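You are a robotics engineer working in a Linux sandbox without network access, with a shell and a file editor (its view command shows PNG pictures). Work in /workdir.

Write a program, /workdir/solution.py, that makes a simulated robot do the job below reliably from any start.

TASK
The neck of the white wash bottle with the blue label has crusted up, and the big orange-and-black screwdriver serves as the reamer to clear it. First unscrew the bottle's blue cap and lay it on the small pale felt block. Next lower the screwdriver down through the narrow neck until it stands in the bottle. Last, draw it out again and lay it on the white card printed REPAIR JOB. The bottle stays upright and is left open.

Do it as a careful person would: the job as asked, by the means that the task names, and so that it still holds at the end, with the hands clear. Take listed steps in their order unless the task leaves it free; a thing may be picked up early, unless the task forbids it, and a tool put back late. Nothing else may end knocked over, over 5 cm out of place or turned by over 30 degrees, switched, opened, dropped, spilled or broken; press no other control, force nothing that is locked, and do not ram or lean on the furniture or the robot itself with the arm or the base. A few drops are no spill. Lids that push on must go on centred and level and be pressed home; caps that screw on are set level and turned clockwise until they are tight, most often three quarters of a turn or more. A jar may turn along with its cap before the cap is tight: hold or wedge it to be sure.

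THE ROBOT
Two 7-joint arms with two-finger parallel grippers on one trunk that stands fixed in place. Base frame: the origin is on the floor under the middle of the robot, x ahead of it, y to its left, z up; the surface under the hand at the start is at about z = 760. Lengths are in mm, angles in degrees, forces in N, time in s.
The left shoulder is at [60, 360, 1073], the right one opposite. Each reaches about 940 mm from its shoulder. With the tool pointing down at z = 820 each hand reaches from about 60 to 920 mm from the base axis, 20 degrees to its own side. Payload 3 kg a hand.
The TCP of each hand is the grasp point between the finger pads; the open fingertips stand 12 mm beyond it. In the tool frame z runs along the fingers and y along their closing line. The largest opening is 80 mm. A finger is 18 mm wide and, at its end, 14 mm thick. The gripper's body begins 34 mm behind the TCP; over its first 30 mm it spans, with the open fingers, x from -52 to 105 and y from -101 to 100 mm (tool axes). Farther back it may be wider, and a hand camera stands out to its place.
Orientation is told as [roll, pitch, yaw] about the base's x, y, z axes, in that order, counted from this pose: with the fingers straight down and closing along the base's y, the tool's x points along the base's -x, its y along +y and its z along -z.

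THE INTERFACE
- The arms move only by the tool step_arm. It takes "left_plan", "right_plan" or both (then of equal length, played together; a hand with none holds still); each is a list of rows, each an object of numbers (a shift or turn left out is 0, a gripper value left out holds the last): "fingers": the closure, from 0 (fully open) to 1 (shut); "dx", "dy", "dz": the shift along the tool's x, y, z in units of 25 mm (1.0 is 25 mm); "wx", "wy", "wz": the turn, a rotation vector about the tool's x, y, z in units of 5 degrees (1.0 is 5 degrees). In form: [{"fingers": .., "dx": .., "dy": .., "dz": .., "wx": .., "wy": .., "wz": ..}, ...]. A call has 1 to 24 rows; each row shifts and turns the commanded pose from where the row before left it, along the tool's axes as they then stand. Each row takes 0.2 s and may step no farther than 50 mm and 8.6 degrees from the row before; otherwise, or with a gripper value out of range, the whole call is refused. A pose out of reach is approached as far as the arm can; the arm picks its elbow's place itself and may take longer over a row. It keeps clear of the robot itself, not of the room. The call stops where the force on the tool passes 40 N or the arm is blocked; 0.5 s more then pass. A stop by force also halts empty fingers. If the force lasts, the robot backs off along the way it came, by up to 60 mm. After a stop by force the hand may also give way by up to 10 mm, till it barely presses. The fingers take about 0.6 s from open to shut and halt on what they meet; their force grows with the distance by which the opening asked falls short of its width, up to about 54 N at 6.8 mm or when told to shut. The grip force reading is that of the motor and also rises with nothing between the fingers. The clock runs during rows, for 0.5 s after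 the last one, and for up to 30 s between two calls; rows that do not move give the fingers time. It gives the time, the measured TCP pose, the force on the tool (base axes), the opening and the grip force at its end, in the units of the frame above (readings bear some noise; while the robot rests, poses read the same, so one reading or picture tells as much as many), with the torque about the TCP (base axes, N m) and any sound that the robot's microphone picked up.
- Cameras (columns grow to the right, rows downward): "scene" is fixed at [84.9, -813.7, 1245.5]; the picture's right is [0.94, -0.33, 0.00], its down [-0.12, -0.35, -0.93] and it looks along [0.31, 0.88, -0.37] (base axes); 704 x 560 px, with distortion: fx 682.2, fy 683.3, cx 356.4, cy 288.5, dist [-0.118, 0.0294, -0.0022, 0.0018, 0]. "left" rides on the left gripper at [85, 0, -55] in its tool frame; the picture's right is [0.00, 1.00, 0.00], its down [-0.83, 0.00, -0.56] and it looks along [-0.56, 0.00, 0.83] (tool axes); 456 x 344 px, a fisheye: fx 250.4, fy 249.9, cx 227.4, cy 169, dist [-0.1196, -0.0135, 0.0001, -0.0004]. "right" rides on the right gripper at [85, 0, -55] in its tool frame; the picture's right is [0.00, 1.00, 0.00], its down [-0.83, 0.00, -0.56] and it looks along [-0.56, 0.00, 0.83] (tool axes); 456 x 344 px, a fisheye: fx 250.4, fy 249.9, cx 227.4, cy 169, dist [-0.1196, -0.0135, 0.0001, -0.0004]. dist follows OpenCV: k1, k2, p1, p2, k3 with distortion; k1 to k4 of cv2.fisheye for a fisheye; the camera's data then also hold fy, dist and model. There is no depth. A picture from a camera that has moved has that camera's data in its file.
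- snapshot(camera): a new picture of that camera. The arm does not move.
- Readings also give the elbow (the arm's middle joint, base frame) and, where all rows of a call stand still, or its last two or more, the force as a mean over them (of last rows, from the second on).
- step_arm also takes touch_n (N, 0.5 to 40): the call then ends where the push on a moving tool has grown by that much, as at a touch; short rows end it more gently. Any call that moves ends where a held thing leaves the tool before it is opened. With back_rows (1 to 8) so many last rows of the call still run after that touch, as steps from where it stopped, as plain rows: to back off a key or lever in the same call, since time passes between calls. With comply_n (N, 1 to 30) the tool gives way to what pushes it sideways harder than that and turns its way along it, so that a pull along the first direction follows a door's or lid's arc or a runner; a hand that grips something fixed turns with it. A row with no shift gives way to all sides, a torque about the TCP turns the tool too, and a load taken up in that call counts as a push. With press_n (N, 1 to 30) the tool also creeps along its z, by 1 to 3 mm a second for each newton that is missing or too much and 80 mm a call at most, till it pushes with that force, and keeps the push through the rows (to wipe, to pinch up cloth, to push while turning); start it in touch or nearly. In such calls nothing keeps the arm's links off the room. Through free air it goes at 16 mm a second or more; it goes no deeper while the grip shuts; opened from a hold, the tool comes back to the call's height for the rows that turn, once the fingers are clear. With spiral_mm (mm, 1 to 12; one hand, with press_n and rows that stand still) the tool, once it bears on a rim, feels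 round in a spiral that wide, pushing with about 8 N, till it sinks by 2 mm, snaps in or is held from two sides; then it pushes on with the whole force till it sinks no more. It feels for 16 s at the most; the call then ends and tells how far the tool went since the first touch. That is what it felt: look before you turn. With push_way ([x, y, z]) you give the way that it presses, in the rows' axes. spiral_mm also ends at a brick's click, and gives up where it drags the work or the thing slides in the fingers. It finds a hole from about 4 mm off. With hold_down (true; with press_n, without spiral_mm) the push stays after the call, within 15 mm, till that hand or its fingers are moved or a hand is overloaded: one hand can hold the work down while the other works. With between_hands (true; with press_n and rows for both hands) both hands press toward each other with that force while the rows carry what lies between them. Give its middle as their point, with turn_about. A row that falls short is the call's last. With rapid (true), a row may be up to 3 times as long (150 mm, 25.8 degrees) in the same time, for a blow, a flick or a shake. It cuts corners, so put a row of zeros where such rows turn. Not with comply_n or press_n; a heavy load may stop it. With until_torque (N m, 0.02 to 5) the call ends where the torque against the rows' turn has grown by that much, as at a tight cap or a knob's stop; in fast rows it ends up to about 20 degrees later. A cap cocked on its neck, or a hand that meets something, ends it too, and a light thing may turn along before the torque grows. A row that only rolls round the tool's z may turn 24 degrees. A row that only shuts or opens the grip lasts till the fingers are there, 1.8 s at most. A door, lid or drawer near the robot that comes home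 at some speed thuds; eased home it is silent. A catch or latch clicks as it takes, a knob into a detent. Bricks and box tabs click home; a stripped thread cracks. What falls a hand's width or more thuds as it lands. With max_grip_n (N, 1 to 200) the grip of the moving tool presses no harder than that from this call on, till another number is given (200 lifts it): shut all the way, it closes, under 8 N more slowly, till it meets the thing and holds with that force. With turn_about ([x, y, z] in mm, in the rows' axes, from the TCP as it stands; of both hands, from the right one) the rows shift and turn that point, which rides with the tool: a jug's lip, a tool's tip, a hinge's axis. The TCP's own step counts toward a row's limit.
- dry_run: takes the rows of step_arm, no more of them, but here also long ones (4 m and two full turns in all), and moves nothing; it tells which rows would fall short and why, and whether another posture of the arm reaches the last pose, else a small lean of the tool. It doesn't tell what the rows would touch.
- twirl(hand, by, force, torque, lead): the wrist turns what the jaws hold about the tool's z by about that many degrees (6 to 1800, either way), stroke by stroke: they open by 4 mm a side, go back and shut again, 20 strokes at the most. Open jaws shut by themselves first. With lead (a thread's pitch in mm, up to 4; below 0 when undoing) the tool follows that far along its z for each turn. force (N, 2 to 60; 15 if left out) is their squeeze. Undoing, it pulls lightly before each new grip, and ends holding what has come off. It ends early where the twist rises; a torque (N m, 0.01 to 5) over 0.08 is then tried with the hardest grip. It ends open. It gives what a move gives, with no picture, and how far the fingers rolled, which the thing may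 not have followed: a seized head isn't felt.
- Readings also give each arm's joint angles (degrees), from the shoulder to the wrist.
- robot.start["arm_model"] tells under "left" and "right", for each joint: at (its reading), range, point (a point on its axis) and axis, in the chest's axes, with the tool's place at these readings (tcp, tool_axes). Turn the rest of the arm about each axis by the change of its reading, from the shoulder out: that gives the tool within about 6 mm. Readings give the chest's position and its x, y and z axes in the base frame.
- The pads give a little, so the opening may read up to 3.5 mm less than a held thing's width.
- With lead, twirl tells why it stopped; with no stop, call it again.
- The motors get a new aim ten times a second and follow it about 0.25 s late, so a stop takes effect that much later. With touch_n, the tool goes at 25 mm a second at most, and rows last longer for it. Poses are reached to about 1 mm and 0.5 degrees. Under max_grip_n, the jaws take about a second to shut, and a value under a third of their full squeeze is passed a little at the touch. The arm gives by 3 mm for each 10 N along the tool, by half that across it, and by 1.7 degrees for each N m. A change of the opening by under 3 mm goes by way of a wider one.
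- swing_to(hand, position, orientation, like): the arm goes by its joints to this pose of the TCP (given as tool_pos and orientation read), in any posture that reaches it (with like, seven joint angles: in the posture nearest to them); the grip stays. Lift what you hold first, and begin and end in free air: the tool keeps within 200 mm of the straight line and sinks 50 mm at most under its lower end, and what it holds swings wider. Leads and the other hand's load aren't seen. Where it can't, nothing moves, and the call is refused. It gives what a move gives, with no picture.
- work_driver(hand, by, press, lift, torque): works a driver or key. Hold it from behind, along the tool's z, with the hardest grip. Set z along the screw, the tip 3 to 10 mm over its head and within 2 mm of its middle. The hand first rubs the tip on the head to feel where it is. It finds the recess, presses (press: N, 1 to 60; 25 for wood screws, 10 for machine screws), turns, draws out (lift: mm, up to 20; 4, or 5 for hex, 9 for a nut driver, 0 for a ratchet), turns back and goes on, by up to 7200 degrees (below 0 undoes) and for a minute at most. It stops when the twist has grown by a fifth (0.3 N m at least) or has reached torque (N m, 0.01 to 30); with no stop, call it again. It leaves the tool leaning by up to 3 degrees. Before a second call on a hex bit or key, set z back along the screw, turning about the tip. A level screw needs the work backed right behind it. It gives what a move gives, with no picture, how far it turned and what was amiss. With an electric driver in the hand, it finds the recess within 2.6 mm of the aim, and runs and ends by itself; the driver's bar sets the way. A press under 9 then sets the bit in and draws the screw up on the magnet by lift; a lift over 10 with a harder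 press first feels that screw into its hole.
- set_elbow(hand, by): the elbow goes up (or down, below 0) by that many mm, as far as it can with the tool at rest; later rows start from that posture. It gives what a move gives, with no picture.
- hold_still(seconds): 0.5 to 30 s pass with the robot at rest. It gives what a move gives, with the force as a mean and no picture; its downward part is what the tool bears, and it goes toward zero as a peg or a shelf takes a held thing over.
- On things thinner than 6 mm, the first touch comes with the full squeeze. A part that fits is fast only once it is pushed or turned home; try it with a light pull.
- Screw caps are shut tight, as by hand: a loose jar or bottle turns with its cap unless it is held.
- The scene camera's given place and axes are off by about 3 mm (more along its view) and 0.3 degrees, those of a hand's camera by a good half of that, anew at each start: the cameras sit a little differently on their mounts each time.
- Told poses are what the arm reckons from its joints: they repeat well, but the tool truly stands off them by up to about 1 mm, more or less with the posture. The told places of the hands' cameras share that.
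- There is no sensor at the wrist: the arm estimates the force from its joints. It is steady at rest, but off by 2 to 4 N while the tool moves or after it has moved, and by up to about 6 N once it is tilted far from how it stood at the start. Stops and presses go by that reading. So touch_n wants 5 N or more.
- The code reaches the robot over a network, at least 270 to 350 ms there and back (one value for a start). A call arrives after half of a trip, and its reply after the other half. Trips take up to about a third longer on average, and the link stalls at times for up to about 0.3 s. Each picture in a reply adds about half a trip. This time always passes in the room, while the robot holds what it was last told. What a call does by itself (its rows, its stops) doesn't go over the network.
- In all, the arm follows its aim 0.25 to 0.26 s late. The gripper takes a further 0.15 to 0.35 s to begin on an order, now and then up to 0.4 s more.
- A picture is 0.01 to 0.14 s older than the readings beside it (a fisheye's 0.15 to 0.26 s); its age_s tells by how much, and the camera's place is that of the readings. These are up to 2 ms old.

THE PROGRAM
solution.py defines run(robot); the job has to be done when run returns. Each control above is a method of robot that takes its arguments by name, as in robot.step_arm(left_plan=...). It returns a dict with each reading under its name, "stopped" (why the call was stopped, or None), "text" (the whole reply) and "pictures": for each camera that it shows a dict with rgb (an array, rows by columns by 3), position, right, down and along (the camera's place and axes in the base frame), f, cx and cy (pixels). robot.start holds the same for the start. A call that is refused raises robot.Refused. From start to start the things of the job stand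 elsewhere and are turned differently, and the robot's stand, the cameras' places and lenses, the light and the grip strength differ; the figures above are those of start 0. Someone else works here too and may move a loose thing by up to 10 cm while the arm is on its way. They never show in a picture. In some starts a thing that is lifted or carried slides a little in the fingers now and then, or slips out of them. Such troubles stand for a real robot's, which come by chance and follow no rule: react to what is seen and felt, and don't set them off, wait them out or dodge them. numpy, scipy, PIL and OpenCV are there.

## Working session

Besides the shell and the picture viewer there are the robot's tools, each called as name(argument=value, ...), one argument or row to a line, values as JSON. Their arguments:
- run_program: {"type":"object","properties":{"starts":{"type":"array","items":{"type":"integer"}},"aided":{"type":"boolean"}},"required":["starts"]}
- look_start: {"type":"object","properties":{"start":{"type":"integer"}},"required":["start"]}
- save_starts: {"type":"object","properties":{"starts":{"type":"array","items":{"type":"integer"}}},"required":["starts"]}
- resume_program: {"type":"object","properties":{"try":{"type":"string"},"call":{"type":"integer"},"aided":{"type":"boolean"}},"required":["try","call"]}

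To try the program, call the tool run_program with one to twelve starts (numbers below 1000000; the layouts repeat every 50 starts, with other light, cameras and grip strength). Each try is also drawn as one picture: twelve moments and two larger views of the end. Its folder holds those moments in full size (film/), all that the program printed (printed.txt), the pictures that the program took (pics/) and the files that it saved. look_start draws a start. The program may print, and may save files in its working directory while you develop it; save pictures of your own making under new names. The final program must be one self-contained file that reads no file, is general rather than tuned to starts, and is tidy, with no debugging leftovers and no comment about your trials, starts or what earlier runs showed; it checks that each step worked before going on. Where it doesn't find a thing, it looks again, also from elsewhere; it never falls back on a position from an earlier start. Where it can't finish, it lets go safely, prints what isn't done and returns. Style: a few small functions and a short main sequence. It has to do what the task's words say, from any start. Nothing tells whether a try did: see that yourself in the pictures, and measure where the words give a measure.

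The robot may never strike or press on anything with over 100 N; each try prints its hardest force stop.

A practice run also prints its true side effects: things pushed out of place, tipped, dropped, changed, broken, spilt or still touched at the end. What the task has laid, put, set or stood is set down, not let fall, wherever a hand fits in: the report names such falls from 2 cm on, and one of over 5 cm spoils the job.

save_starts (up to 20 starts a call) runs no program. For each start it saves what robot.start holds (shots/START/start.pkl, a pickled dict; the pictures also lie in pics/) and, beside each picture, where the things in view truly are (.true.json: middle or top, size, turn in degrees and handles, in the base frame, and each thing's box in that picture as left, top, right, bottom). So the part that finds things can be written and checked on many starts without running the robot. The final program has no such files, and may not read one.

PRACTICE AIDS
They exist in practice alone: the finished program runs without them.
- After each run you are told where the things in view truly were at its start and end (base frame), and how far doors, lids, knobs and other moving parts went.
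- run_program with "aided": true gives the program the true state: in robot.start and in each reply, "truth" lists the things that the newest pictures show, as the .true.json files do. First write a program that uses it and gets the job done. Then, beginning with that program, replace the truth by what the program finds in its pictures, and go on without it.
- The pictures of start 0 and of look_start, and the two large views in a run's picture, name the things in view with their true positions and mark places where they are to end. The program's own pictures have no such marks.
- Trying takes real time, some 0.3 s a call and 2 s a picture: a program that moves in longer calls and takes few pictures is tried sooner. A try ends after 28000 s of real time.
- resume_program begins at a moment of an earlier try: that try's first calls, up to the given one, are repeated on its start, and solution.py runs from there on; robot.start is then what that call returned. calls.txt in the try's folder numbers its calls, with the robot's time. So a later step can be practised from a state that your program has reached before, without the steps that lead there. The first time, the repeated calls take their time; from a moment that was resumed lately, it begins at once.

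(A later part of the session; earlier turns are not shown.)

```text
truly, at the end (base frame, mm): board wash bottle middle [348.0, 156.0, 839.0], turned -127.0 degrees; felt polishing block middle [307.0, 338.0, 772.0], turned -7.0 degrees; cross screwdriver middle [420.0, 150.0, 775.0], turned 90.0 degrees; wash bottle top [348.0, 156.0, 764.0], turned -127.0 degrees; index card middle [313.0, -41.0, 761.0], turned 96.0 degrees; blue bottle cap middle [348.0, 156.0, 913.0], turned -127.0 degrees; clear glass guard middle [425.0, 350.0, 769.0], turned 87.0 degrees; gold phone middle [425.0, 350.0, 764.0], turned 87.0 degrees; curing box key middle [516.0, 310.0, 785.0], slid to -0.0 (shut 0.0, open 2.0); screen heater key middle [504.0, -230.0, 788.0], slid to -0.0 (shut 0.0, open 2.0); cracked screen middle [415.0, -230.0, 768.0], turned 94.0 degrees; red broken phone middle [415.0, -230.0, 763.0], turned 94.0 degrees; curing box lid middle [580.0, 340.0, 836.0], turned to -0.0 degrees (shut 0.0, open 105.0); white UV curing box middle [580.0, 340.0, 794.0], turned 90.0 degrees; blue screen heater middle [580.0, -200.0, 800.0], turned 90.0 degrees; toothbrush middle [440.0, 550.0, 768.0], turned 90.0 degrees
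truly, parts that move: curing box lid turns from 0 (shut) to 105 (open) degrees: -0 at the start, -0 to -0 on the way, -0 at the end; curing box key slides from 0 (shut) to 2 (open) mm: -0 at the start, -0 to -0 on the way, -0 at the end; ultrasonic bath lid turns from 0 (shut) to 105 (open) degrees: -0 at the start, -0 to -0 on the way, -0 at the end; battery charger key slides from 0 (shut) to 2 (open) mm: -0 at the start, -0 to -0 on the way, -0 at the end; screen heater key slides from 0 (shut) to 2 (open) mm: -0 at the start, -0 to -0 on the way, -0 at the end; mics drawer slides from 0 (shut) to 95 (open) mm: 0 at the start, 0 to 0 on the way, 0 at the end; ultrasonic bath key slides from 0 (shut) to 2 (open) mm: -0 at the start, -0 to -0 on the way, -0 at the end
[453.8, 219.4, 1131.0] [454.0, -150.4, 1131.2] None
[409.2, 330.1, 1004.7] [408.3, -29.3, 1004.3] None
[408.8, 140.0, 1004.1] [409.1, -219.5, 1003.9] None
[344.7, 337.4, 983.7] [408.9, -350.6, 1004.1] None

start 4: the program ran to its end; ended at 12 s after 11 calls; force stops 0; side effects: none; picture: runs/008_start4/film.png
truly, at the start (base frame, mm): board wash bottle middle [398.0, 76.0, 839.0], turned 103.0 degrees; felt polishing block middle [376.0, -16.0, 772.0], turned 135.0 degrees; cross screwdriver middle [470.0, 150.0, 775.0], turned 90.0 degrees; wash bottle top [398.0, 76.0, 764.0], turned 103.0 degrees; index card middle [385.0, -120.0, 761.0], turned 90.0 degrees; curing box lid middle [630.0, 340.0, 836.0], turned to -0.0 degrees (shut 0.0, open 105.0); ultrasonic bath lid middle [629.0, 70.0, 883.0], turned to -0.0 degrees (shut 0.0, open 105.0); blue screen heater middle [630.0, -200.0, 800.0], turned 90.0 degrees; screen heater key middle [553.0, -230.0, 788.0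], slid to -0.0 (shut 0.0, open 2.0); curing box key middle [566.0, 310.0, 785.0], slid to -0.0 (shut 0.0, open 2.0); blue bottle cap middle [398.0, 76.0, 913.0], turned 103.0 degrees; white UV curing box middle [630.0, 340.0, 794.0], turned 90.0 degrees; cracked screen middle [465.0, -230.0, 768.0], turned 94.0 degrees; clear glass guard middle [475.0, 350.0, 769.0], turned 87.0 degrees; red broken phone middle [465.0, -230.0, 763.0], turned 94.0 degrees; steel ultrasonic bath middle [630.0, 70.0, 820.0], turned 90.0 degrees
truly, at the end (base frame, mm): board wash bottle middle [398.0, 76.0, 839.0], turned 103.0 degrees; felt polishing block middle [376.0, -16.0, 772.0], turned 135.0 degrees; cross screwdriver middle [470.0, 150.0, 775.0], turned 90.0 degrees; wash bottle top [398.0, 76.0, 764.0], turned 103.0 degrees; index card middle [385.0, -120.0, 761.0], turned 90.0 degrees; blue bottle cap middle [398.0, 76.0, 913.0], turned 103.0 degrees; ultrasonic bath lid middle [629.0, 70.0, 883.0], turned to -0.0 degrees (shut 0.0, open 105.0); ultrasonic bath key middle [576.0, 40.0, 787.0], slid to -0.0 (shut 0.0, open 2.0); cracked screen middle [465.0, -230.0, 768.0], turned 94.0 degrees; screen heater key middle [553.0, -230.0, 788.0], slid to -0.0 (shut 0.0, open 2.0); red broken phone middle [465.0, -230.0, 763.0], turned 94.0 degrees; steel ultrasonic bath middle [630.0, 70.0, 820.0], turned 90.0 degrees; blue screen heater middle [630.0, -200.0, 800.0], turned 90.0 degrees; top bench drawer middle [534.0, -332.0, 639.0], slid to 0.0 (shut 0.0, open 360.0); grey spares cabinet middle [782.0, -485.0, 880.0], turned 90.0 degrees; screws drawer middle [777.0, -444.0, 788.0], slid to 0.0 (shut 0.0, open 95.0)
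truly, parts that move: curing box lid turns from 0 (shut) to 105 (open) degrees: -0 at the start, -0 to -0 on the way, -0 at the end; ultrasonic bath lid turns from 0 (shut) to 105 (open) degrees: -0 at the start, -0 to -0 on the way, -0 at the end; screen heater key slides from 0 (shut) to 2 (open) mm: -0 at the start, -0 to -0 on the way, -0 at the end; curing box key slides from 0 (shut) to 2 (open) mm: -0 at the start, -0 to -0 on the way, -0 at the end; ultrasonic bath key slides from 0 (shut) to 2 (open) mm: -0 at the start, -0 to -0 on the way, -0 at the end; cameras drawer slides from 0 (shut) to 95 (open) mm: 0 at the start, 0 to 0 on the way, 0 at the end; screws drawer slides from 0 (shut) to 95 (open) mm: 0 at the start, 0 to 0 on the way, 0 at the end; top bench drawer slides from 0 (shut) to 360 (open) mm: 0 at the start, 0 to 0 on the way, 0 at the end
[453.9, 220.0, 1131.5] [454.0, -150.3, 1131.3] None
[458.4, 329.9, 1003.9] [458.5, -29.1, 1004.2] None
[460.1, 139.4, 1003.7] [458.8, -220.3, 1004.8] None
[415.0, -15.6, 983.8] [458.5, -350.1, 1004.3] None

start 5: the program ran to its end; ended at 12 s after 11 calls; force stops 0; side effects: none; picture: runs/008_start5/film.png
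truly, at the start (base frame, mm): board wash bottle middle [342.0, 82.0, 839.0], turned -71.0 degrees; felt polishing block middle [297.0, 260.0, 772.0], turned 153.0 degrees; cross screwdriver middle [434.0, 183.0, 775.0], turned -95.0 degrees; wash bottle top [342.0, 82.0, 764.0], turned -71.0 degrees; index card middle [335.0, -70.0, 761.0], turned 90.0 degrees; curing box lid middle [580.0, 390.0, 836.0], turned to -0.0 degrees (shut 0.0, open 105.0); blue screen heater middle [580.0, -150.0, 800.0], turned 90.0 degrees; screen heater key middle [503.0, -180.0, 788.0], slid to -0.0 (shut 0.0, open 2.0); white UV curing box middle [580.0, 390.0, 794.0], turned 90.0 degrees; curing box key middle [516.0, 360.0, 785.0], slid to -0.0 (shut 0.0, open 2.0); mics drawer middle [727.0, -394.0, 944.0], slid to 0.0 (shut 0.0, open 95.0); clear glass guard middle [425.0, 400.0, 769.0], turned 87.0 degrees; blue screen heater plug middle [823.0, -150.0, 860.0], turned -90.0 degrees; gold phone middle [425.0, 400.0, 764.0], turned 87.0 degrees; ultrasonic bath lid middle [579.0, 120.0, 883.0], turned to -0.0 degrees (shut 0.0, open 105.0); cracked screen middle [415.0, -180.0, 768.0], turned 94.0 degrees
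truly, at the end (base frame, mm): board wash bottle middle [342.0, 82.0, 839.0], turned -71.0 degrees; felt polishing block middle [297.0, 260.0, 772.0], turned 153.0 degrees; cross screwdriver middle [434.0, 183.0, 775.0], turned -95.0 degrees; wash bottle top [342.0, 82.0, 764.0], turned -71.0 degrees; index card middle [335.0, -70.0, 761.0], turned 90.0 degrees; blue bottle cap middle [342.0, 82.0, 913.0], turned -71.0 degrees; cracked screen middle [415.0, -180.0, 768.0], turned 94.0 degrees; screen heater key middle [503.0, -180.0, 788.0], slid to -0.0 (shut 0.0, open 2.0); red broken phone middle [415.0, -180.0, 763.0], turned 94.0 degrees; clear glass guard middle [425.0, 400.0, 769.0], turned 87.0 degrees; gold phone middle [425.0, 400.0, 764.0], turned 87.0 degrees; curing box key middle [516.0, 360.0, 785.0], slid to -0.0 (shut 0.0, open 2.0); ultrasonic bath lid middle [579.0, 120.0, 883.0], turned to -0.0 degrees (shut 0.0, open 105.0); blue screen heater middle [580.0, -150.0, 800.0], turned 90.0 degrees; curing box lid middle [580.0, 390.0, 836.0], turned to -0.0 degrees (shut 0.0, open 105.0); ultrasonic bath key middle [526.0, 90.0, 787.0], slid to -0.0 (shut 0.0, open 2.0)
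truly, parts that move: curing box lid turns from 0 (shut) to 105 (open) degrees: -0 at the start, -0 to -0 on the way, -0 at the end; screen heater key slides from 0 (shut) to 2 (open) mm: -0 at the start, -0 to -0 on the way, -0 at the end; curing box key slides from 0 (shut) to 2 (open) mm: -0 at the start, -0 to -0 on the way, -0 at the end; mics drawer slides from 0 (shut) to 95 (open) mm: 0 at the start, 0 to 0 on the way, 0 at the end; ultrasonic bath lid turns from 0 (shut) to 105 (open) degrees: -0 at the start, -0 to -0 on the way, -0 at the end; ultrasonic bath key slides from 0 (shut) to 2 (open) mm: -0 at the start, -0 to -0 on the way, -0 at the end
[454.5, 220.2, 1131.3] [454.1, -149.8, 1131.0] None
[409.1, 380.6, 1004.5] [408.1, 20.0, 1003.9] None
[408.6, 189.8, 1004.3] [408.1, -170.6, 1004.7] None
[336.1, 259.8, 984.2] [409.1, -299.4, 1004.4] None

start 6: the program ran to its end; ended at 13 s after 11 calls; force stops 0; side effects: none; picture: runs/008_start6/film.png
truly, at the start (base frame, mm): board wash bottle middle [733.0, 25.0, 839.0], turned 41.0 degrees; felt polishing block middle [615.0, 235.0, 772.0], turned -140.0 degrees; cross screwdriver middle [720.0, 250.0, 775.0], turned 90.0 degrees; wash bottle top [733.0, 25.0, 764.0], turned 41.0 degrees; index card middle [604.0, -241.0, 761.0], turned -84.0 degrees; blue bottle cap middle [733.0, 25.0, 913.0], turned 41.0 degrees; clear glass guard middle [725.0, 450.0, 769.0], turned 87.0 degrees; gold phone middle [725.0, 450.0, 764.0], turned 87.0 degrees; cracked screen middle [715.0, -130.0, 768.0], turned 94.0 degrees; red broken phone middle [715.0, -130.0, 763.0], turned 94.0 degrees; screen heater key middle [803.0, -130.0, 788.0], slid to -0.0 (shut 0.0, open 2.0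); curing box key middle [816.0, 410.0, 785.0], slid to -0.0 (shut 0.0, open 2.0); ultrasonic bath lid middle [879.0, 170.0, 883.0], turned to -0.0 degrees (shut 0.0, open 105.0); curing box lid middle [880.0, 440.0, 836.0], turned to -0.0 degrees (shut 0.0, open 105.0); blue screen heater middle [880.0, -100.0, 800.0], turned 90.0 degrees; white UV curing box middle [880.0, 440.0, 794.0], turned 90.0 degrees
truly, at the end (base frame, mm): board wash bottle middle [733.0, 25.0, 839.0], turned 41.0 degrees; felt polishing block middle [615.0, 235.0, 772.0], turned -140.0 degrees; cross screwdriver middle [720.0, 250.0, 775.0], turned 90.0 degrees; wash bottle top [733.0, 25.0, 764.0], turned 41.0 degrees; index card middle [604.0, -241.0, 761.0], turned -84.0 degrees; blue bottle cap middle [733.0, 25.0, 913.0], turned 41.0 degrees; ultrasonic bath lid middle [879.0, 170.0, 883.0], turned to -0.0 degrees (shut 0.0, open 105.0); screen heater key middle [803.0, -130.0, 788.0], slid to -0.0 (shut 0.0, open 2.0); ultrasonic bath key middle [826.0, 140.0, 787.0], slid to -0.0 (shut 0.0, open 2.0); cracked screen middle [715.0, -130.0, 768.0], turned 94.0 degrees; red broken phone middle [715.0, -130.0, 763.0], turned 94.0 degrees; steel ultrasonic bath middle [880.0, 170.0, 820.0], turned 90.0 degrees; blue screen heater middle [880.0, -100.0, 800.0], turned 90.0 degrees; curing box key middle [816.0, 410.0, 785.0], slid to -0.0 (shut 0.0, open 2.0); clear glass guard middle [725.0, 450.0, 769.0], turned 87.0 degrees; mics drawer middle [1027.0, -343.0, 944.0], slid to 0.0 (shut 0.0, open 95.0)
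truly, parts that move: screen heater key slides from 0 (shut) to 2 (open) mm: -0 at the start, -0 to -0 on the way, -0 at the end; curing box key slides from 0 (shut) to 2 (open) mm: -0 at the start, -0 to -0 on the way, -0 at the end; ultrasonic bath lid turns from 0 (shut) to 105 (open) degrees: -0 at the start, -0 to -0 on the way, -0 at the end; curing box lid turns from 0 (shut) to 105 (open) degrees: -0 at the start, -0 to -0 on the way, -0 at the end; ultrasonic bath key slides from 0 (shut) to 2 (open) mm: -0 at the start, -0 to -0 on the way, -0 at the end; mics drawer slides from 0 (shut) to 95 (open) mm: 0 at the start, 0 to 0 on the way, 0 at the end
[454.4, 219.4, 1131.3] [453.8, -150.7, 1131.1] None
[698.7, 407.1, 1031.8] [695.9, 45.1, 1034.3] None
[728.7, 239.4, 1022.3] [729.3, -120.0, 1021.2] None
[674.4, 235.6, 1001.0] [729.6, -249.5, 1021.2] None

start 7: the program ran to its end; ended at 11 s after 11 calls; force stops 0; side effects: none; picture: runs/008_start7/film.png
truly, at the start (base frame, mm): board wash bottle middle [387.0, 1.0, 839.0], turned -102.0 degrees; felt polishing block middle [401.0, 125.0, 772.0], turned 154.0 degrees; cross screwdriver middle [470.0, 150.0, 775.0], turned 90.0 degrees; wash bottle top [387.0, 1.0, 764.0], turned -102.0 degrees; index card middle [385.0, -120.0, 761.0], turned 90.0 degrees; ultrasonic bath lid middle [629.0, 70.0, 883.0], turned to -0.0 degrees (shut 0.0, open 105.0); curing box lid middle [630.0, 340.0, 836.0], turned to -0.0 degrees (shut 0.0, open 105.0); blue bottle cap middle [387.0, 1.0, 913.0], turned -102.0 degrees; mics drawer middle [777.0, -443.0, 944.0], slid to 0.0 (shut 0.0, open 95.0); blue screen heater middle [630.0, -200.0, 800.0], turned 90.0 degrees; screen heater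 key middle [554.0, -230.0, 788.0], slid to -0.0 (shut 0.0, open 2.0); curing box key middle [566.0, 310.0, 785.0], slid to -0.0 (shut 0.0, open 2.0); steel ultrasonic bath middle [630.0, 70.0, 820.0], turned 90.0 degrees; white UV curing box middle [630.0, 340.0, 794.0], turned 90.0 degrees; ultrasonic bath key middle [576.0, 40.0, 787.0], slid to -0.0 (shut 0.0, open 2.0); cracked screen middle [465.0, -230.0, 768.0], turned 94.0 degrees
truly, at the end (base frame, mm): board wash bottle middle [387.0, 1.0, 839.0], turned -102.0 degrees; felt polishing block middle [401.0, 125.0, 772.0], turned 154.0 degrees; cross screwdriver middle [470.0, 150.0, 775.0], turned 90.0 degrees; wash bottle top [387.0, 1.0, 764.0], turned -102.0 degrees; index card middle [385.0, -120.0, 761.0], turned 90.0 degrees; blue bottle cap middle [387.0, 1.0, 913.0], turned -102.0 degrees; ultrasonic bath lid middle [629.0, 70.0, 883.0], turned to -0.0 degrees (shut 0.0, open 105.0); ultrasonic bath key middle [576.0, 40.0, 787.0], slid to -0.0 (shut 0.0, open 2.0); cracked screen middle [465.0, -230.0, 768.0], turned 94.0 degrees; screen heater key middle [554.0, -230.0, 788.0], slid to -0.0 (shut 0.0, open 2.0); red broken phone middle [465.0, -230.0, 763.0], turned 94.0 degrees; steel ultrasonic bath middle [630.0, 70.0, 820.0], turned 90.0 degrees; curing box key middle [566.0, 310.0, 785.0], slid to -0.0 (shut 0.0, open 2.0); blue screen heater middle [630.0, -200.0, 800.0], turned 90.0 degrees; clear glass guard middle [475.0, 350.0, 769.0], turned 87.0 degrees; gold phone middle [475.0, 350.0, 764.0], turned 87.0 degrees
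truly, parts that move: ultrasonic bath lid turns from 0 (shut) to 105 (open) degrees: -0 at the start, -0 to -0 on the way, -0 at the end; curing box lid turns from 0 (shut) to 105 (open) degrees: -0 at the start, -0 to -0 on the way, -0 at the end; mics drawer slides from 0 (shut) to 95 (open) mm: 0 at the start, 0 to 0 on the way, 0 at the end; screen heater key slides from 0 (shut) to 2 (open) mm: -0 at the start, -0 to -0 on the way, -0 at the end; curing box key slides from 0 (shut) to 2 (open) mm: -0 at the start, -0 to -0 on the way, -0 at the end; ultrasonic bath key slides from 0 (shut) to 2 (open) mm: -0 at the start, -0 to -0 on the way, -0 at the end
[454.2, 219.9, 1131.0] [453.2, -149.9, 1130.9] None
[458.8, 329.8, 1004.3] [459.3, -30.8, 1003.7] None
[459.0, 139.7, 1003.8] [457.7, -220.1, 1003.9] None
[440.2, 125.2, 984.6] [458.6, -350.1, 1004.5] None

start 8: the program ran to its end; ended at 12 s after 11 calls; force stops 0; side effects: none; picture: runs/008_start8/film.png
truly, at the start (base frame, mm): board wash bottle middle [466.0, -20.0, 839.0], turned 69.0 degrees; felt polishing block middle [345.0, 365.0, 772.0], turned 77.0 degrees; cross screwdriver middle [454.0, 210.0, 775.0], turned -21.0 degrees; wash bottle top [466.0, -20.0, 764.0], turned 69.0 degrees; index card middle [385.0, -70.0, 761.0], turned 90.0 degrees; ultrasonic bath lid middle [629.0, 120.0, 883.0], turned to -0.0 degrees (shut 0.0, open 105.0); blue bottle cap middle [466.0, -20.0, 913.0], turned 68.0 degrees; curing box lid middle [630.0, 390.0, 836.0], turned to -0.0 degrees (shut 0.0, open 105.0); steel ultrasonic bath middle [630.0, 120.0, 820.0], turned 90.0 degrees; clear glass guard middle [475.0, 400.0, 769.0], turned 87.0 degrees; white UV curing box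 middle [630.0, 390.0, 794.0], turned 90.0 degrees; gold phone middle [475.0, 400.0, 764.0], turned 87.0 degrees; blue screen heater middle [630.0, -150.0, 800.0], turned 90.0 degrees; screen heater key middle [553.0, -180.0, 788.0], slid to -0.0 (shut 0.0, open 2.0); cracked screen middle [465.0, -180.0, 768.0], turned 94.0 degrees; red broken phone middle [465.0, -180.0, 763.0], turned 94.0 degrees
truly, at the end (base frame, mm): board wash bottle middle [466.0, -20.0, 839.0], turned 69.0 degrees; felt polishing block middle [345.0, 365.0, 772.0], turned 77.0 degrees; cross screwdriver middle [454.0, 210.0, 775.0], turned -21.0 degrees; wash bottle top [466.0, -20.0, 764.0], turned 69.0 degrees; index card middle [385.0, -70.0, 761.0], turned 90.0 degrees; clear glass guard middle [475.0, 400.0, 769.0], turned 87.0 degrees; gold phone middle [475.0, 400.0, 764.0], turned 87.0 degrees; cracked screen middle [465.0, -180.0, 768.0], turned 94.0 degrees; screen heater key middle [553.0, -180.0, 788.0], slid to -0.0 (shut 0.0, open 2.0); red broken phone middle [465.0, -180.0, 763.0], turned 94.0 degrees; curing box key middle [566.0, 360.0, 785.0], slid to -0.0 (shut 0.0, open 2.0); curing box lid middle [630.0, 390.0, 836.0], turned to -0.0 degrees (shut 0.0, open 105.0); blue bottle cap middle [466.0, -20.0, 913.0], turned 68.0 degrees; blue screen heater middle [630.0, -150.0, 800.0], turned 90.0 degrees; white UV curing box middle [630.0, 390.0, 794.0], turned 90.0 degrees; toothbrush middle [490.0, 600.0, 768.0], turned 90.0 degrees
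truly, parts that move: ultrasonic bath lid turns from 0 (shut) to 105 (open) degrees: -0 at the start, -0 to -0 on the way, -0 at the end; curing box lid turns from 0 (shut) to 105 (open) degrees: -0 at the start, -0 to -0 on the way, -0 at the end; screen heater key slides from 0 (shut) to 2 (open) mm: -0 at the start, -0 to -0 on the way, -0 at the end; mics drawer slides from 0 (shut) to 95 (open) mm: 0 at the start, 0 to 0 on the way, 0 at the end; curing box key slides from 0 (shut) to 2 (open) mm: -0 at the start, -0 to -0 on the way, -0 at the end; ultrasonic bath key slides from 0 (shut) to 2 (open) mm: -0 at the start, -0 to -0 on the way, -0 at the end
[454.2, 220.1, 1131.6] [454.3, -150.6, 1131.5] None
[458.2, 380.2, 1003.6] [458.0, 19.7, 1003.6] None
[458.7, 189.8, 1004.5] [459.0, -169.6, 1003.1] None
[384.0, 365.2, 983.5] [458.5, -299.7, 1004.8] None

start 9: the program ran to its end; ended at 12 s after 11 calls; force stops 0; side effects: none; picture: runs/008_start9/film.png
truly, at the start (base frame, mm): board wash bottle middle [398.0, 203.0, 839.0], turned 136.0 degrees; felt polishing block middle [376.0, 384.0, 772.0], turned -122.0 degrees; cross screwdriver middle [470.0, 150.0, 775.0], turned 90.0 degrees; wash bottle top [398.0, 203.0, 764.0], turned 136.0 degrees; index card middle [461.0, -60.0, 761.0], turned -176.0 degrees; blue bottle cap middle [398.0, 203.0, 913.0], turned 136.0 degrees; ultrasonic bath lid middle [629.0, 70.0, 883.0], turned to -0.0 degrees (shut 0.0, open 105.0); clear glass guard middle [475.0, 350.0, 769.0], turned 87.0 degrees; gold phone middle [475.0, 350.0, 764.0], turned 87.0 degrees; curing box lid middle [630.0, 340.0, 836.0], turned to -0.0 degrees (shut 0.0, open 105.0); cracked screen middle [465.0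, -230.0, 768.0], turned 94.0 degrees; steel ultrasonic bath middle [630.0, 70.0, 820.0], turned 90.0 degrees; red broken phone middle [465.0, -230.0, 763.0], turned 94.0 degrees; toothbrush middle [490.0, 550.0, 768.0], turned 90.0 degrees; blue screen heater middle [630.0, -200.0, 800.0], turned 90.0 degrees; white UV curing box middle [630.0, 340.0, 794.0], turned 90.0 degrees
truly, at the end (base frame, mm): board wash bottle middle [398.0, 203.0, 839.0], turned 136.0 degrees; felt polishing block middle [376.0, 384.0, 772.0], turned -122.0 degrees; cross screwdriver middle [470.0, 150.0, 775.0], turned 90.0 degrees; wash bottle top [398.0, 203.0, 764.0], turned 136.0 degrees; index card middle [461.0, -60.0, 761.0], turned -176.0 degrees; blue bottle cap middle [398.0, 203.0, 913.0], turned 136.0 degrees; clear glass guard middle [475.0, 350.0, 769.0], turned 87.0 degrees; gold phone middle [475.0, 350.0, 764.0], turned 87.0 degrees; curing box key middle [566.0, 310.0, 785.0], slid to -0.0 (shut 0.0, open 2.0); cracked screen middle [465.0, -230.0, 768.0], turned 94.0 degrees; screen heater key middle [553.0, -230.0, 788.0], slid to -0.0 (shut 0.0, open 2.0); curing box lid middle [630.0, 340.0, 836.0], turned to -0.0 degrees (shut 0.0, open 105.0); red broken phone middle [465.0, -230.0, 763.0], turned 94.0 degrees; toothbrush middle [490.0, 550.0, 768.0], turned 90.0 degrees; white UV curing box middle [630.0, 340.0, 794.0], turned 90.0 degrees; blue screen heater middle [630.0, -200.0, 800.0], turned 90.0 degrees
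truly, parts that move: ultrasonic bath lid turns from 0 (shut) to 105 (open) degrees: -0 at the start, -0 to -0 on the way, -0 at the end; curing box lid turns from 0 (shut) to 105 (open) degrees: -0 at the start, -0 to -0 on the way, -0 at the end; curing box key slides from 0 (shut) to 2 (open) mm: -0 at the start, -0 to -0 on the way, -0 at the end; ultrasonic bath key slides from 0 (shut) to 2 (open) mm: -0 at the start, -0 to -0 on the way, -0 at the end; screen heater key slides from 0 (shut) to 2 (open) mm: -0 at the start, -0 to -0 on the way, -0 at the end
[454.7, 219.1, 1131.3] [453.8, -149.7, 1131.0] None
[458.7, 330.9, 1004.4] [459.2, -29.9, 1003.9] None
[459.5, 138.8, 1003.3] [458.9, -220.5, 1004.4] None
[413.5, 384.7, 985.5] [458.3, -349.9, 1004.2] None

start 10: the program ran to its end; ended at 12 s after 11 calls; force stops 0; side effects: none; picture: runs/008_start10/film.png
truly, at the start (base frame, mm): board wash bottle middle [385.0, -131.0, 839.0], turned -27.0 degrees; felt polishing block middle [300.0, 325.0, 772.0], turned -5.0 degrees; cross screwdriver middle [392.0, 43.0, 775.0], turned 114.0 degrees; wash bottle top [385.0, -131.0, 764.0], turned -27.0 degrees; index card middle [320.0, -369.0, 761.0], turned 89.0 degrees; ultrasonic bath lid middle [579.0, 20.0, 883.0], turned to -0.0 degrees (shut 0.0, open 105.0); steel ultrasonic bath middle [580.0, 20.0, 820.0], turned 90.0 degrees; steel ultrasonic bath plug middle [823.0, 20.0, 860.0], turned -90.0 degrees; blue bottle cap middle [385.0, -131.0, 913.0], turned -27.0 degrees; ultrasonic bath key middle [526.0, -10.0, 787.0], slid to -0.0 (shut 0.0, open 2.0); mics drawer middle [727.0, -493.0, 944.0], slid to 0.0 (shut 0.0, open 95.0); steel ultrasonic bath cord middle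 [739.0, 29.0, 774.0]; ports drawer middle [727.0, -576.0, 944.0], slid to 0.0 (shut 0.0, open 95.0); screen heater key middle [504.0, -280.0, 788.0], slid to -0.0 (shut 0.0, open 2.0); cracked screen middle [415.0, -280.0, 768.0], turned 94.0 degrees; curing box lid middle [580.0, 290.0, 836.0], turned to -0.0 degrees (shut 0.0, open 105.0)
truly, at the end (base frame, mm): board wash bottle middle [385.0, -131.0, 839.0], turned -27.0 degrees; felt polishing block middle [300.0, 325.0, 772.0], turned -5.0 degrees; cross screwdriver middle [392.0, 43.0, 775.0], turned 114.0 degrees; wash bottle top [385.0, -131.0, 764.0], turned -27.0 degrees; index card middle [320.0, -369.0, 761.0], turned 89.0 degrees; clear glass guard middle [425.0, 300.0, 769.0], turned 87.0 degrees; gold phone middle [425.0, 300.0, 764.0], turned 87.0 degrees; screen heater key middle [504.0, -280.0, 788.0], slid to -0.0 (shut 0.0, open 2.0); cracked screen middle [415.0, -280.0, 768.0], turned 94.0 degrees; red broken phone middle [415.0, -280.0, 763.0], turned 94.0 degrees; curing box key middle [516.0, 260.0, 785.0], slid to -0.0 (shut 0.0, open 2.0); curing box lid middle [580.0, 290.0, 836.0], turned to -0.0 degrees (shut 0.0, open 105.0); blue bottle cap middle [385.0, -131.0, 913.0], turned -27.0 degrees; toothbrush middle [440.0, 500.0, 768.0], turned 90.0 degrees; blue screen heater middle [580.0, -250.0, 800.0], turned 90.0 degrees; white UV curing box middle [580.0, 290.0, 794.0], turned 90.0 degrees
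truly, parts that move: ultrasonic bath lid turns from 0 (shut) to 105 (open) degrees: -0 at the start, -0 to -0 on the way, -0 at the end; ultrasonic bath key slides from 0 (shut) to 2 (open) mm: -0 at the start, -0 to -0 on the way, -0 at the end; mics drawer slides from 0 (shut) to 95 (open) mm: 0 at the start, 0 to 0 on the way, 0 at the end; ports drawer slides from 0 (shut) to 95 (open) mm: 0 at the start, 0 to 0 on the way, 0 at the end; screen heater key slides from 0 (shut) to 2 (open) mm: -0 at the start, -0 to -0 on the way, -0 at the end; curing box lid turns from 0 (shut) to 105 (open) degrees: -0 at the start, -0 to -0 on the way, -0 at the end; curing box key slides from 0 (shut) to 2 (open) mm: -0 at the start, -0 to -0 on the way, -0 at the end
[454.3, 220.1, 1131.4] [454.0, -150.5, 1130.9] None
[408.7, 279.9, 1003.9] [408.4, -80.0, 1003.5] None
[407.9, 89.4, 1003.9] [408.4, -269.9, 1005.6] None
[338.7, 325.8, 983.4] [408.9, -400.0, 1004.4] None

start 11: the program ran to its end; ended at 12 s after 11 calls; force stops 0; side effects: none; picture: runs/008_start11/film.png
truly, at the start (base frame, mm): board wash bottle middle [389.0, -4.0, 839.0], turned -90.0 degrees; felt polishing block middle [305.0, 335.0, 772.0], turned -116.0 degrees; cross screwdriver middle [420.0, 150.0, 775.0], turned 90.0 degrees; wash bottle top [389.0, -4.0, 764.0], turned -90.0 degrees; index card middle [335.0, -120.0, 761.0], turned 90.0 degrees; curing box lid middle [580.0, 340.0, 836.0], turned to -0.0 degrees (shut 0.0, open 105.0); ultrasonic bath lid middle [579.0, 70.0, 883.0], turned to -0.0 degrees (shut 0.0, open 105.0); mics drawer middle [727.0, -444.0, 944.0], slid to 0.0 (shut 0.0, open 95.0); white UV curing box middle [580.0, 340.0, 794.0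], turned 90.0 degrees; curing box key middle [516.0, 310.0, 785.0], slid to -0.0 (shut 0.0, open 2.0); steel ultrasonic bath middle [580.0, 70.0, 820.0], turned 90.0 degrees; white UV curing box plug middle [823.0, 340.0, 860.0], turned -90.0 degrees; ports drawer middle [727.0, -527.0, 944.0], slid to 0.0 (shut 0.0, open 95.0); clear glass guard middle [425.0, 350.0, 769.0], turned 87.0 degrees; cameras drawer middle [727.0, -444.0, 866.0], slid to 0.0 (shut 0.0, open 95.0); blue screen heater middle [580.0, -200.0, 800.0], turned 90.0 degrees
truly, at the end (base frame, mm): board wash bottle middle [389.0, -4.0, 839.0], turned -90.0 degrees; felt polishing block middle [305.0, 335.0, 772.0], turned -116.0 degrees; cross screwdriver middle [420.0, 150.0, 775.0], turned 90.0 degrees; wash bottle top [389.0, -4.0, 764.0], turned -90.0 degrees; index card middle [335.0, -120.0, 761.0], turned 90.0 degrees; clear glass guard middle [425.0, 350.0, 769.0], turned 87.0 degrees; gold phone middle [425.0, 350.0, 764.0], turned 87.0 degrees; curing box key middle [516.0, 310.0, 785.0], slid to -0.0 (shut 0.0, open 2.0); cracked screen middle [415.0, -230.0, 768.0], turned 94.0 degrees; screen heater key middle [503.0, -230.0, 788.0], slid to -0.0 (shut 0.0, open 2.0); red broken phone middle [415.0, -230.0, 763.0], turned 94.0 degrees; curing box lid middle [580.0, 340.0, 836.0], turned to -0.0 degrees (shut 0.0, open 105.0); blue screen heater middle [580.0, -200.0, 800.0], turned 90.0 degrees; white UV curing box middle [580.0, 340.0, 794.0], turned 90.0 degrees; toothbrush middle [440.0, 550.0, 768.0], turned 90.0 degrees; blue bottle cap middle [389.0, -4.0, 913.0], turned -90.0 degrees
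truly, parts that move: curing box lid turns from 0 (shut) to 105 (open) degrees: -0 at the start, -0 to -0 on the way, -0 at the end; ultrasonic bath lid turns from 0 (shut) to 105 (open) degrees: -0 at the start, -0 to -0 on the way, -0 at the end; mics drawer slides from 0 (shut) to 95 (open) mm: 0 at the start, 0 to 0 on the way, 0 at the end; curing box key slides from 0 (shut) to 2 (open) mm: -0 at the start, -0 to -0 on the way, -0 at the end; ports drawer slides from 0 (shut) to 95 (open) mm: 0 at the start, 0 to 0 on the way, 0 at the end; cameras drawer slides from 0 (shut) to 95 (open) mm: 0 at the start, 0 to 0 on the way, 0 at the end; screen heater key slides from 0 (shut) to 2 (open) mm: -0 at the start, -0 to -0 on the way, -0 at the end; ultrasonic bath key slides from 0 (shut) to 2 (open) mm: -0 at the start, -0 to -0 on the way, -0 at the end
[454.0, 220.1, 1131.1] [453.8, -149.3, 1130.6] None
[407.6, 330.2, 1004.1] [408.8, -29.5, 1005.4] None
[409.5, 139.6, 1004.3] [408.6, -220.8, 1003.2] None
[344.2, 335.6, 984.0] [408.6, -349.5, 1004.2] None
```

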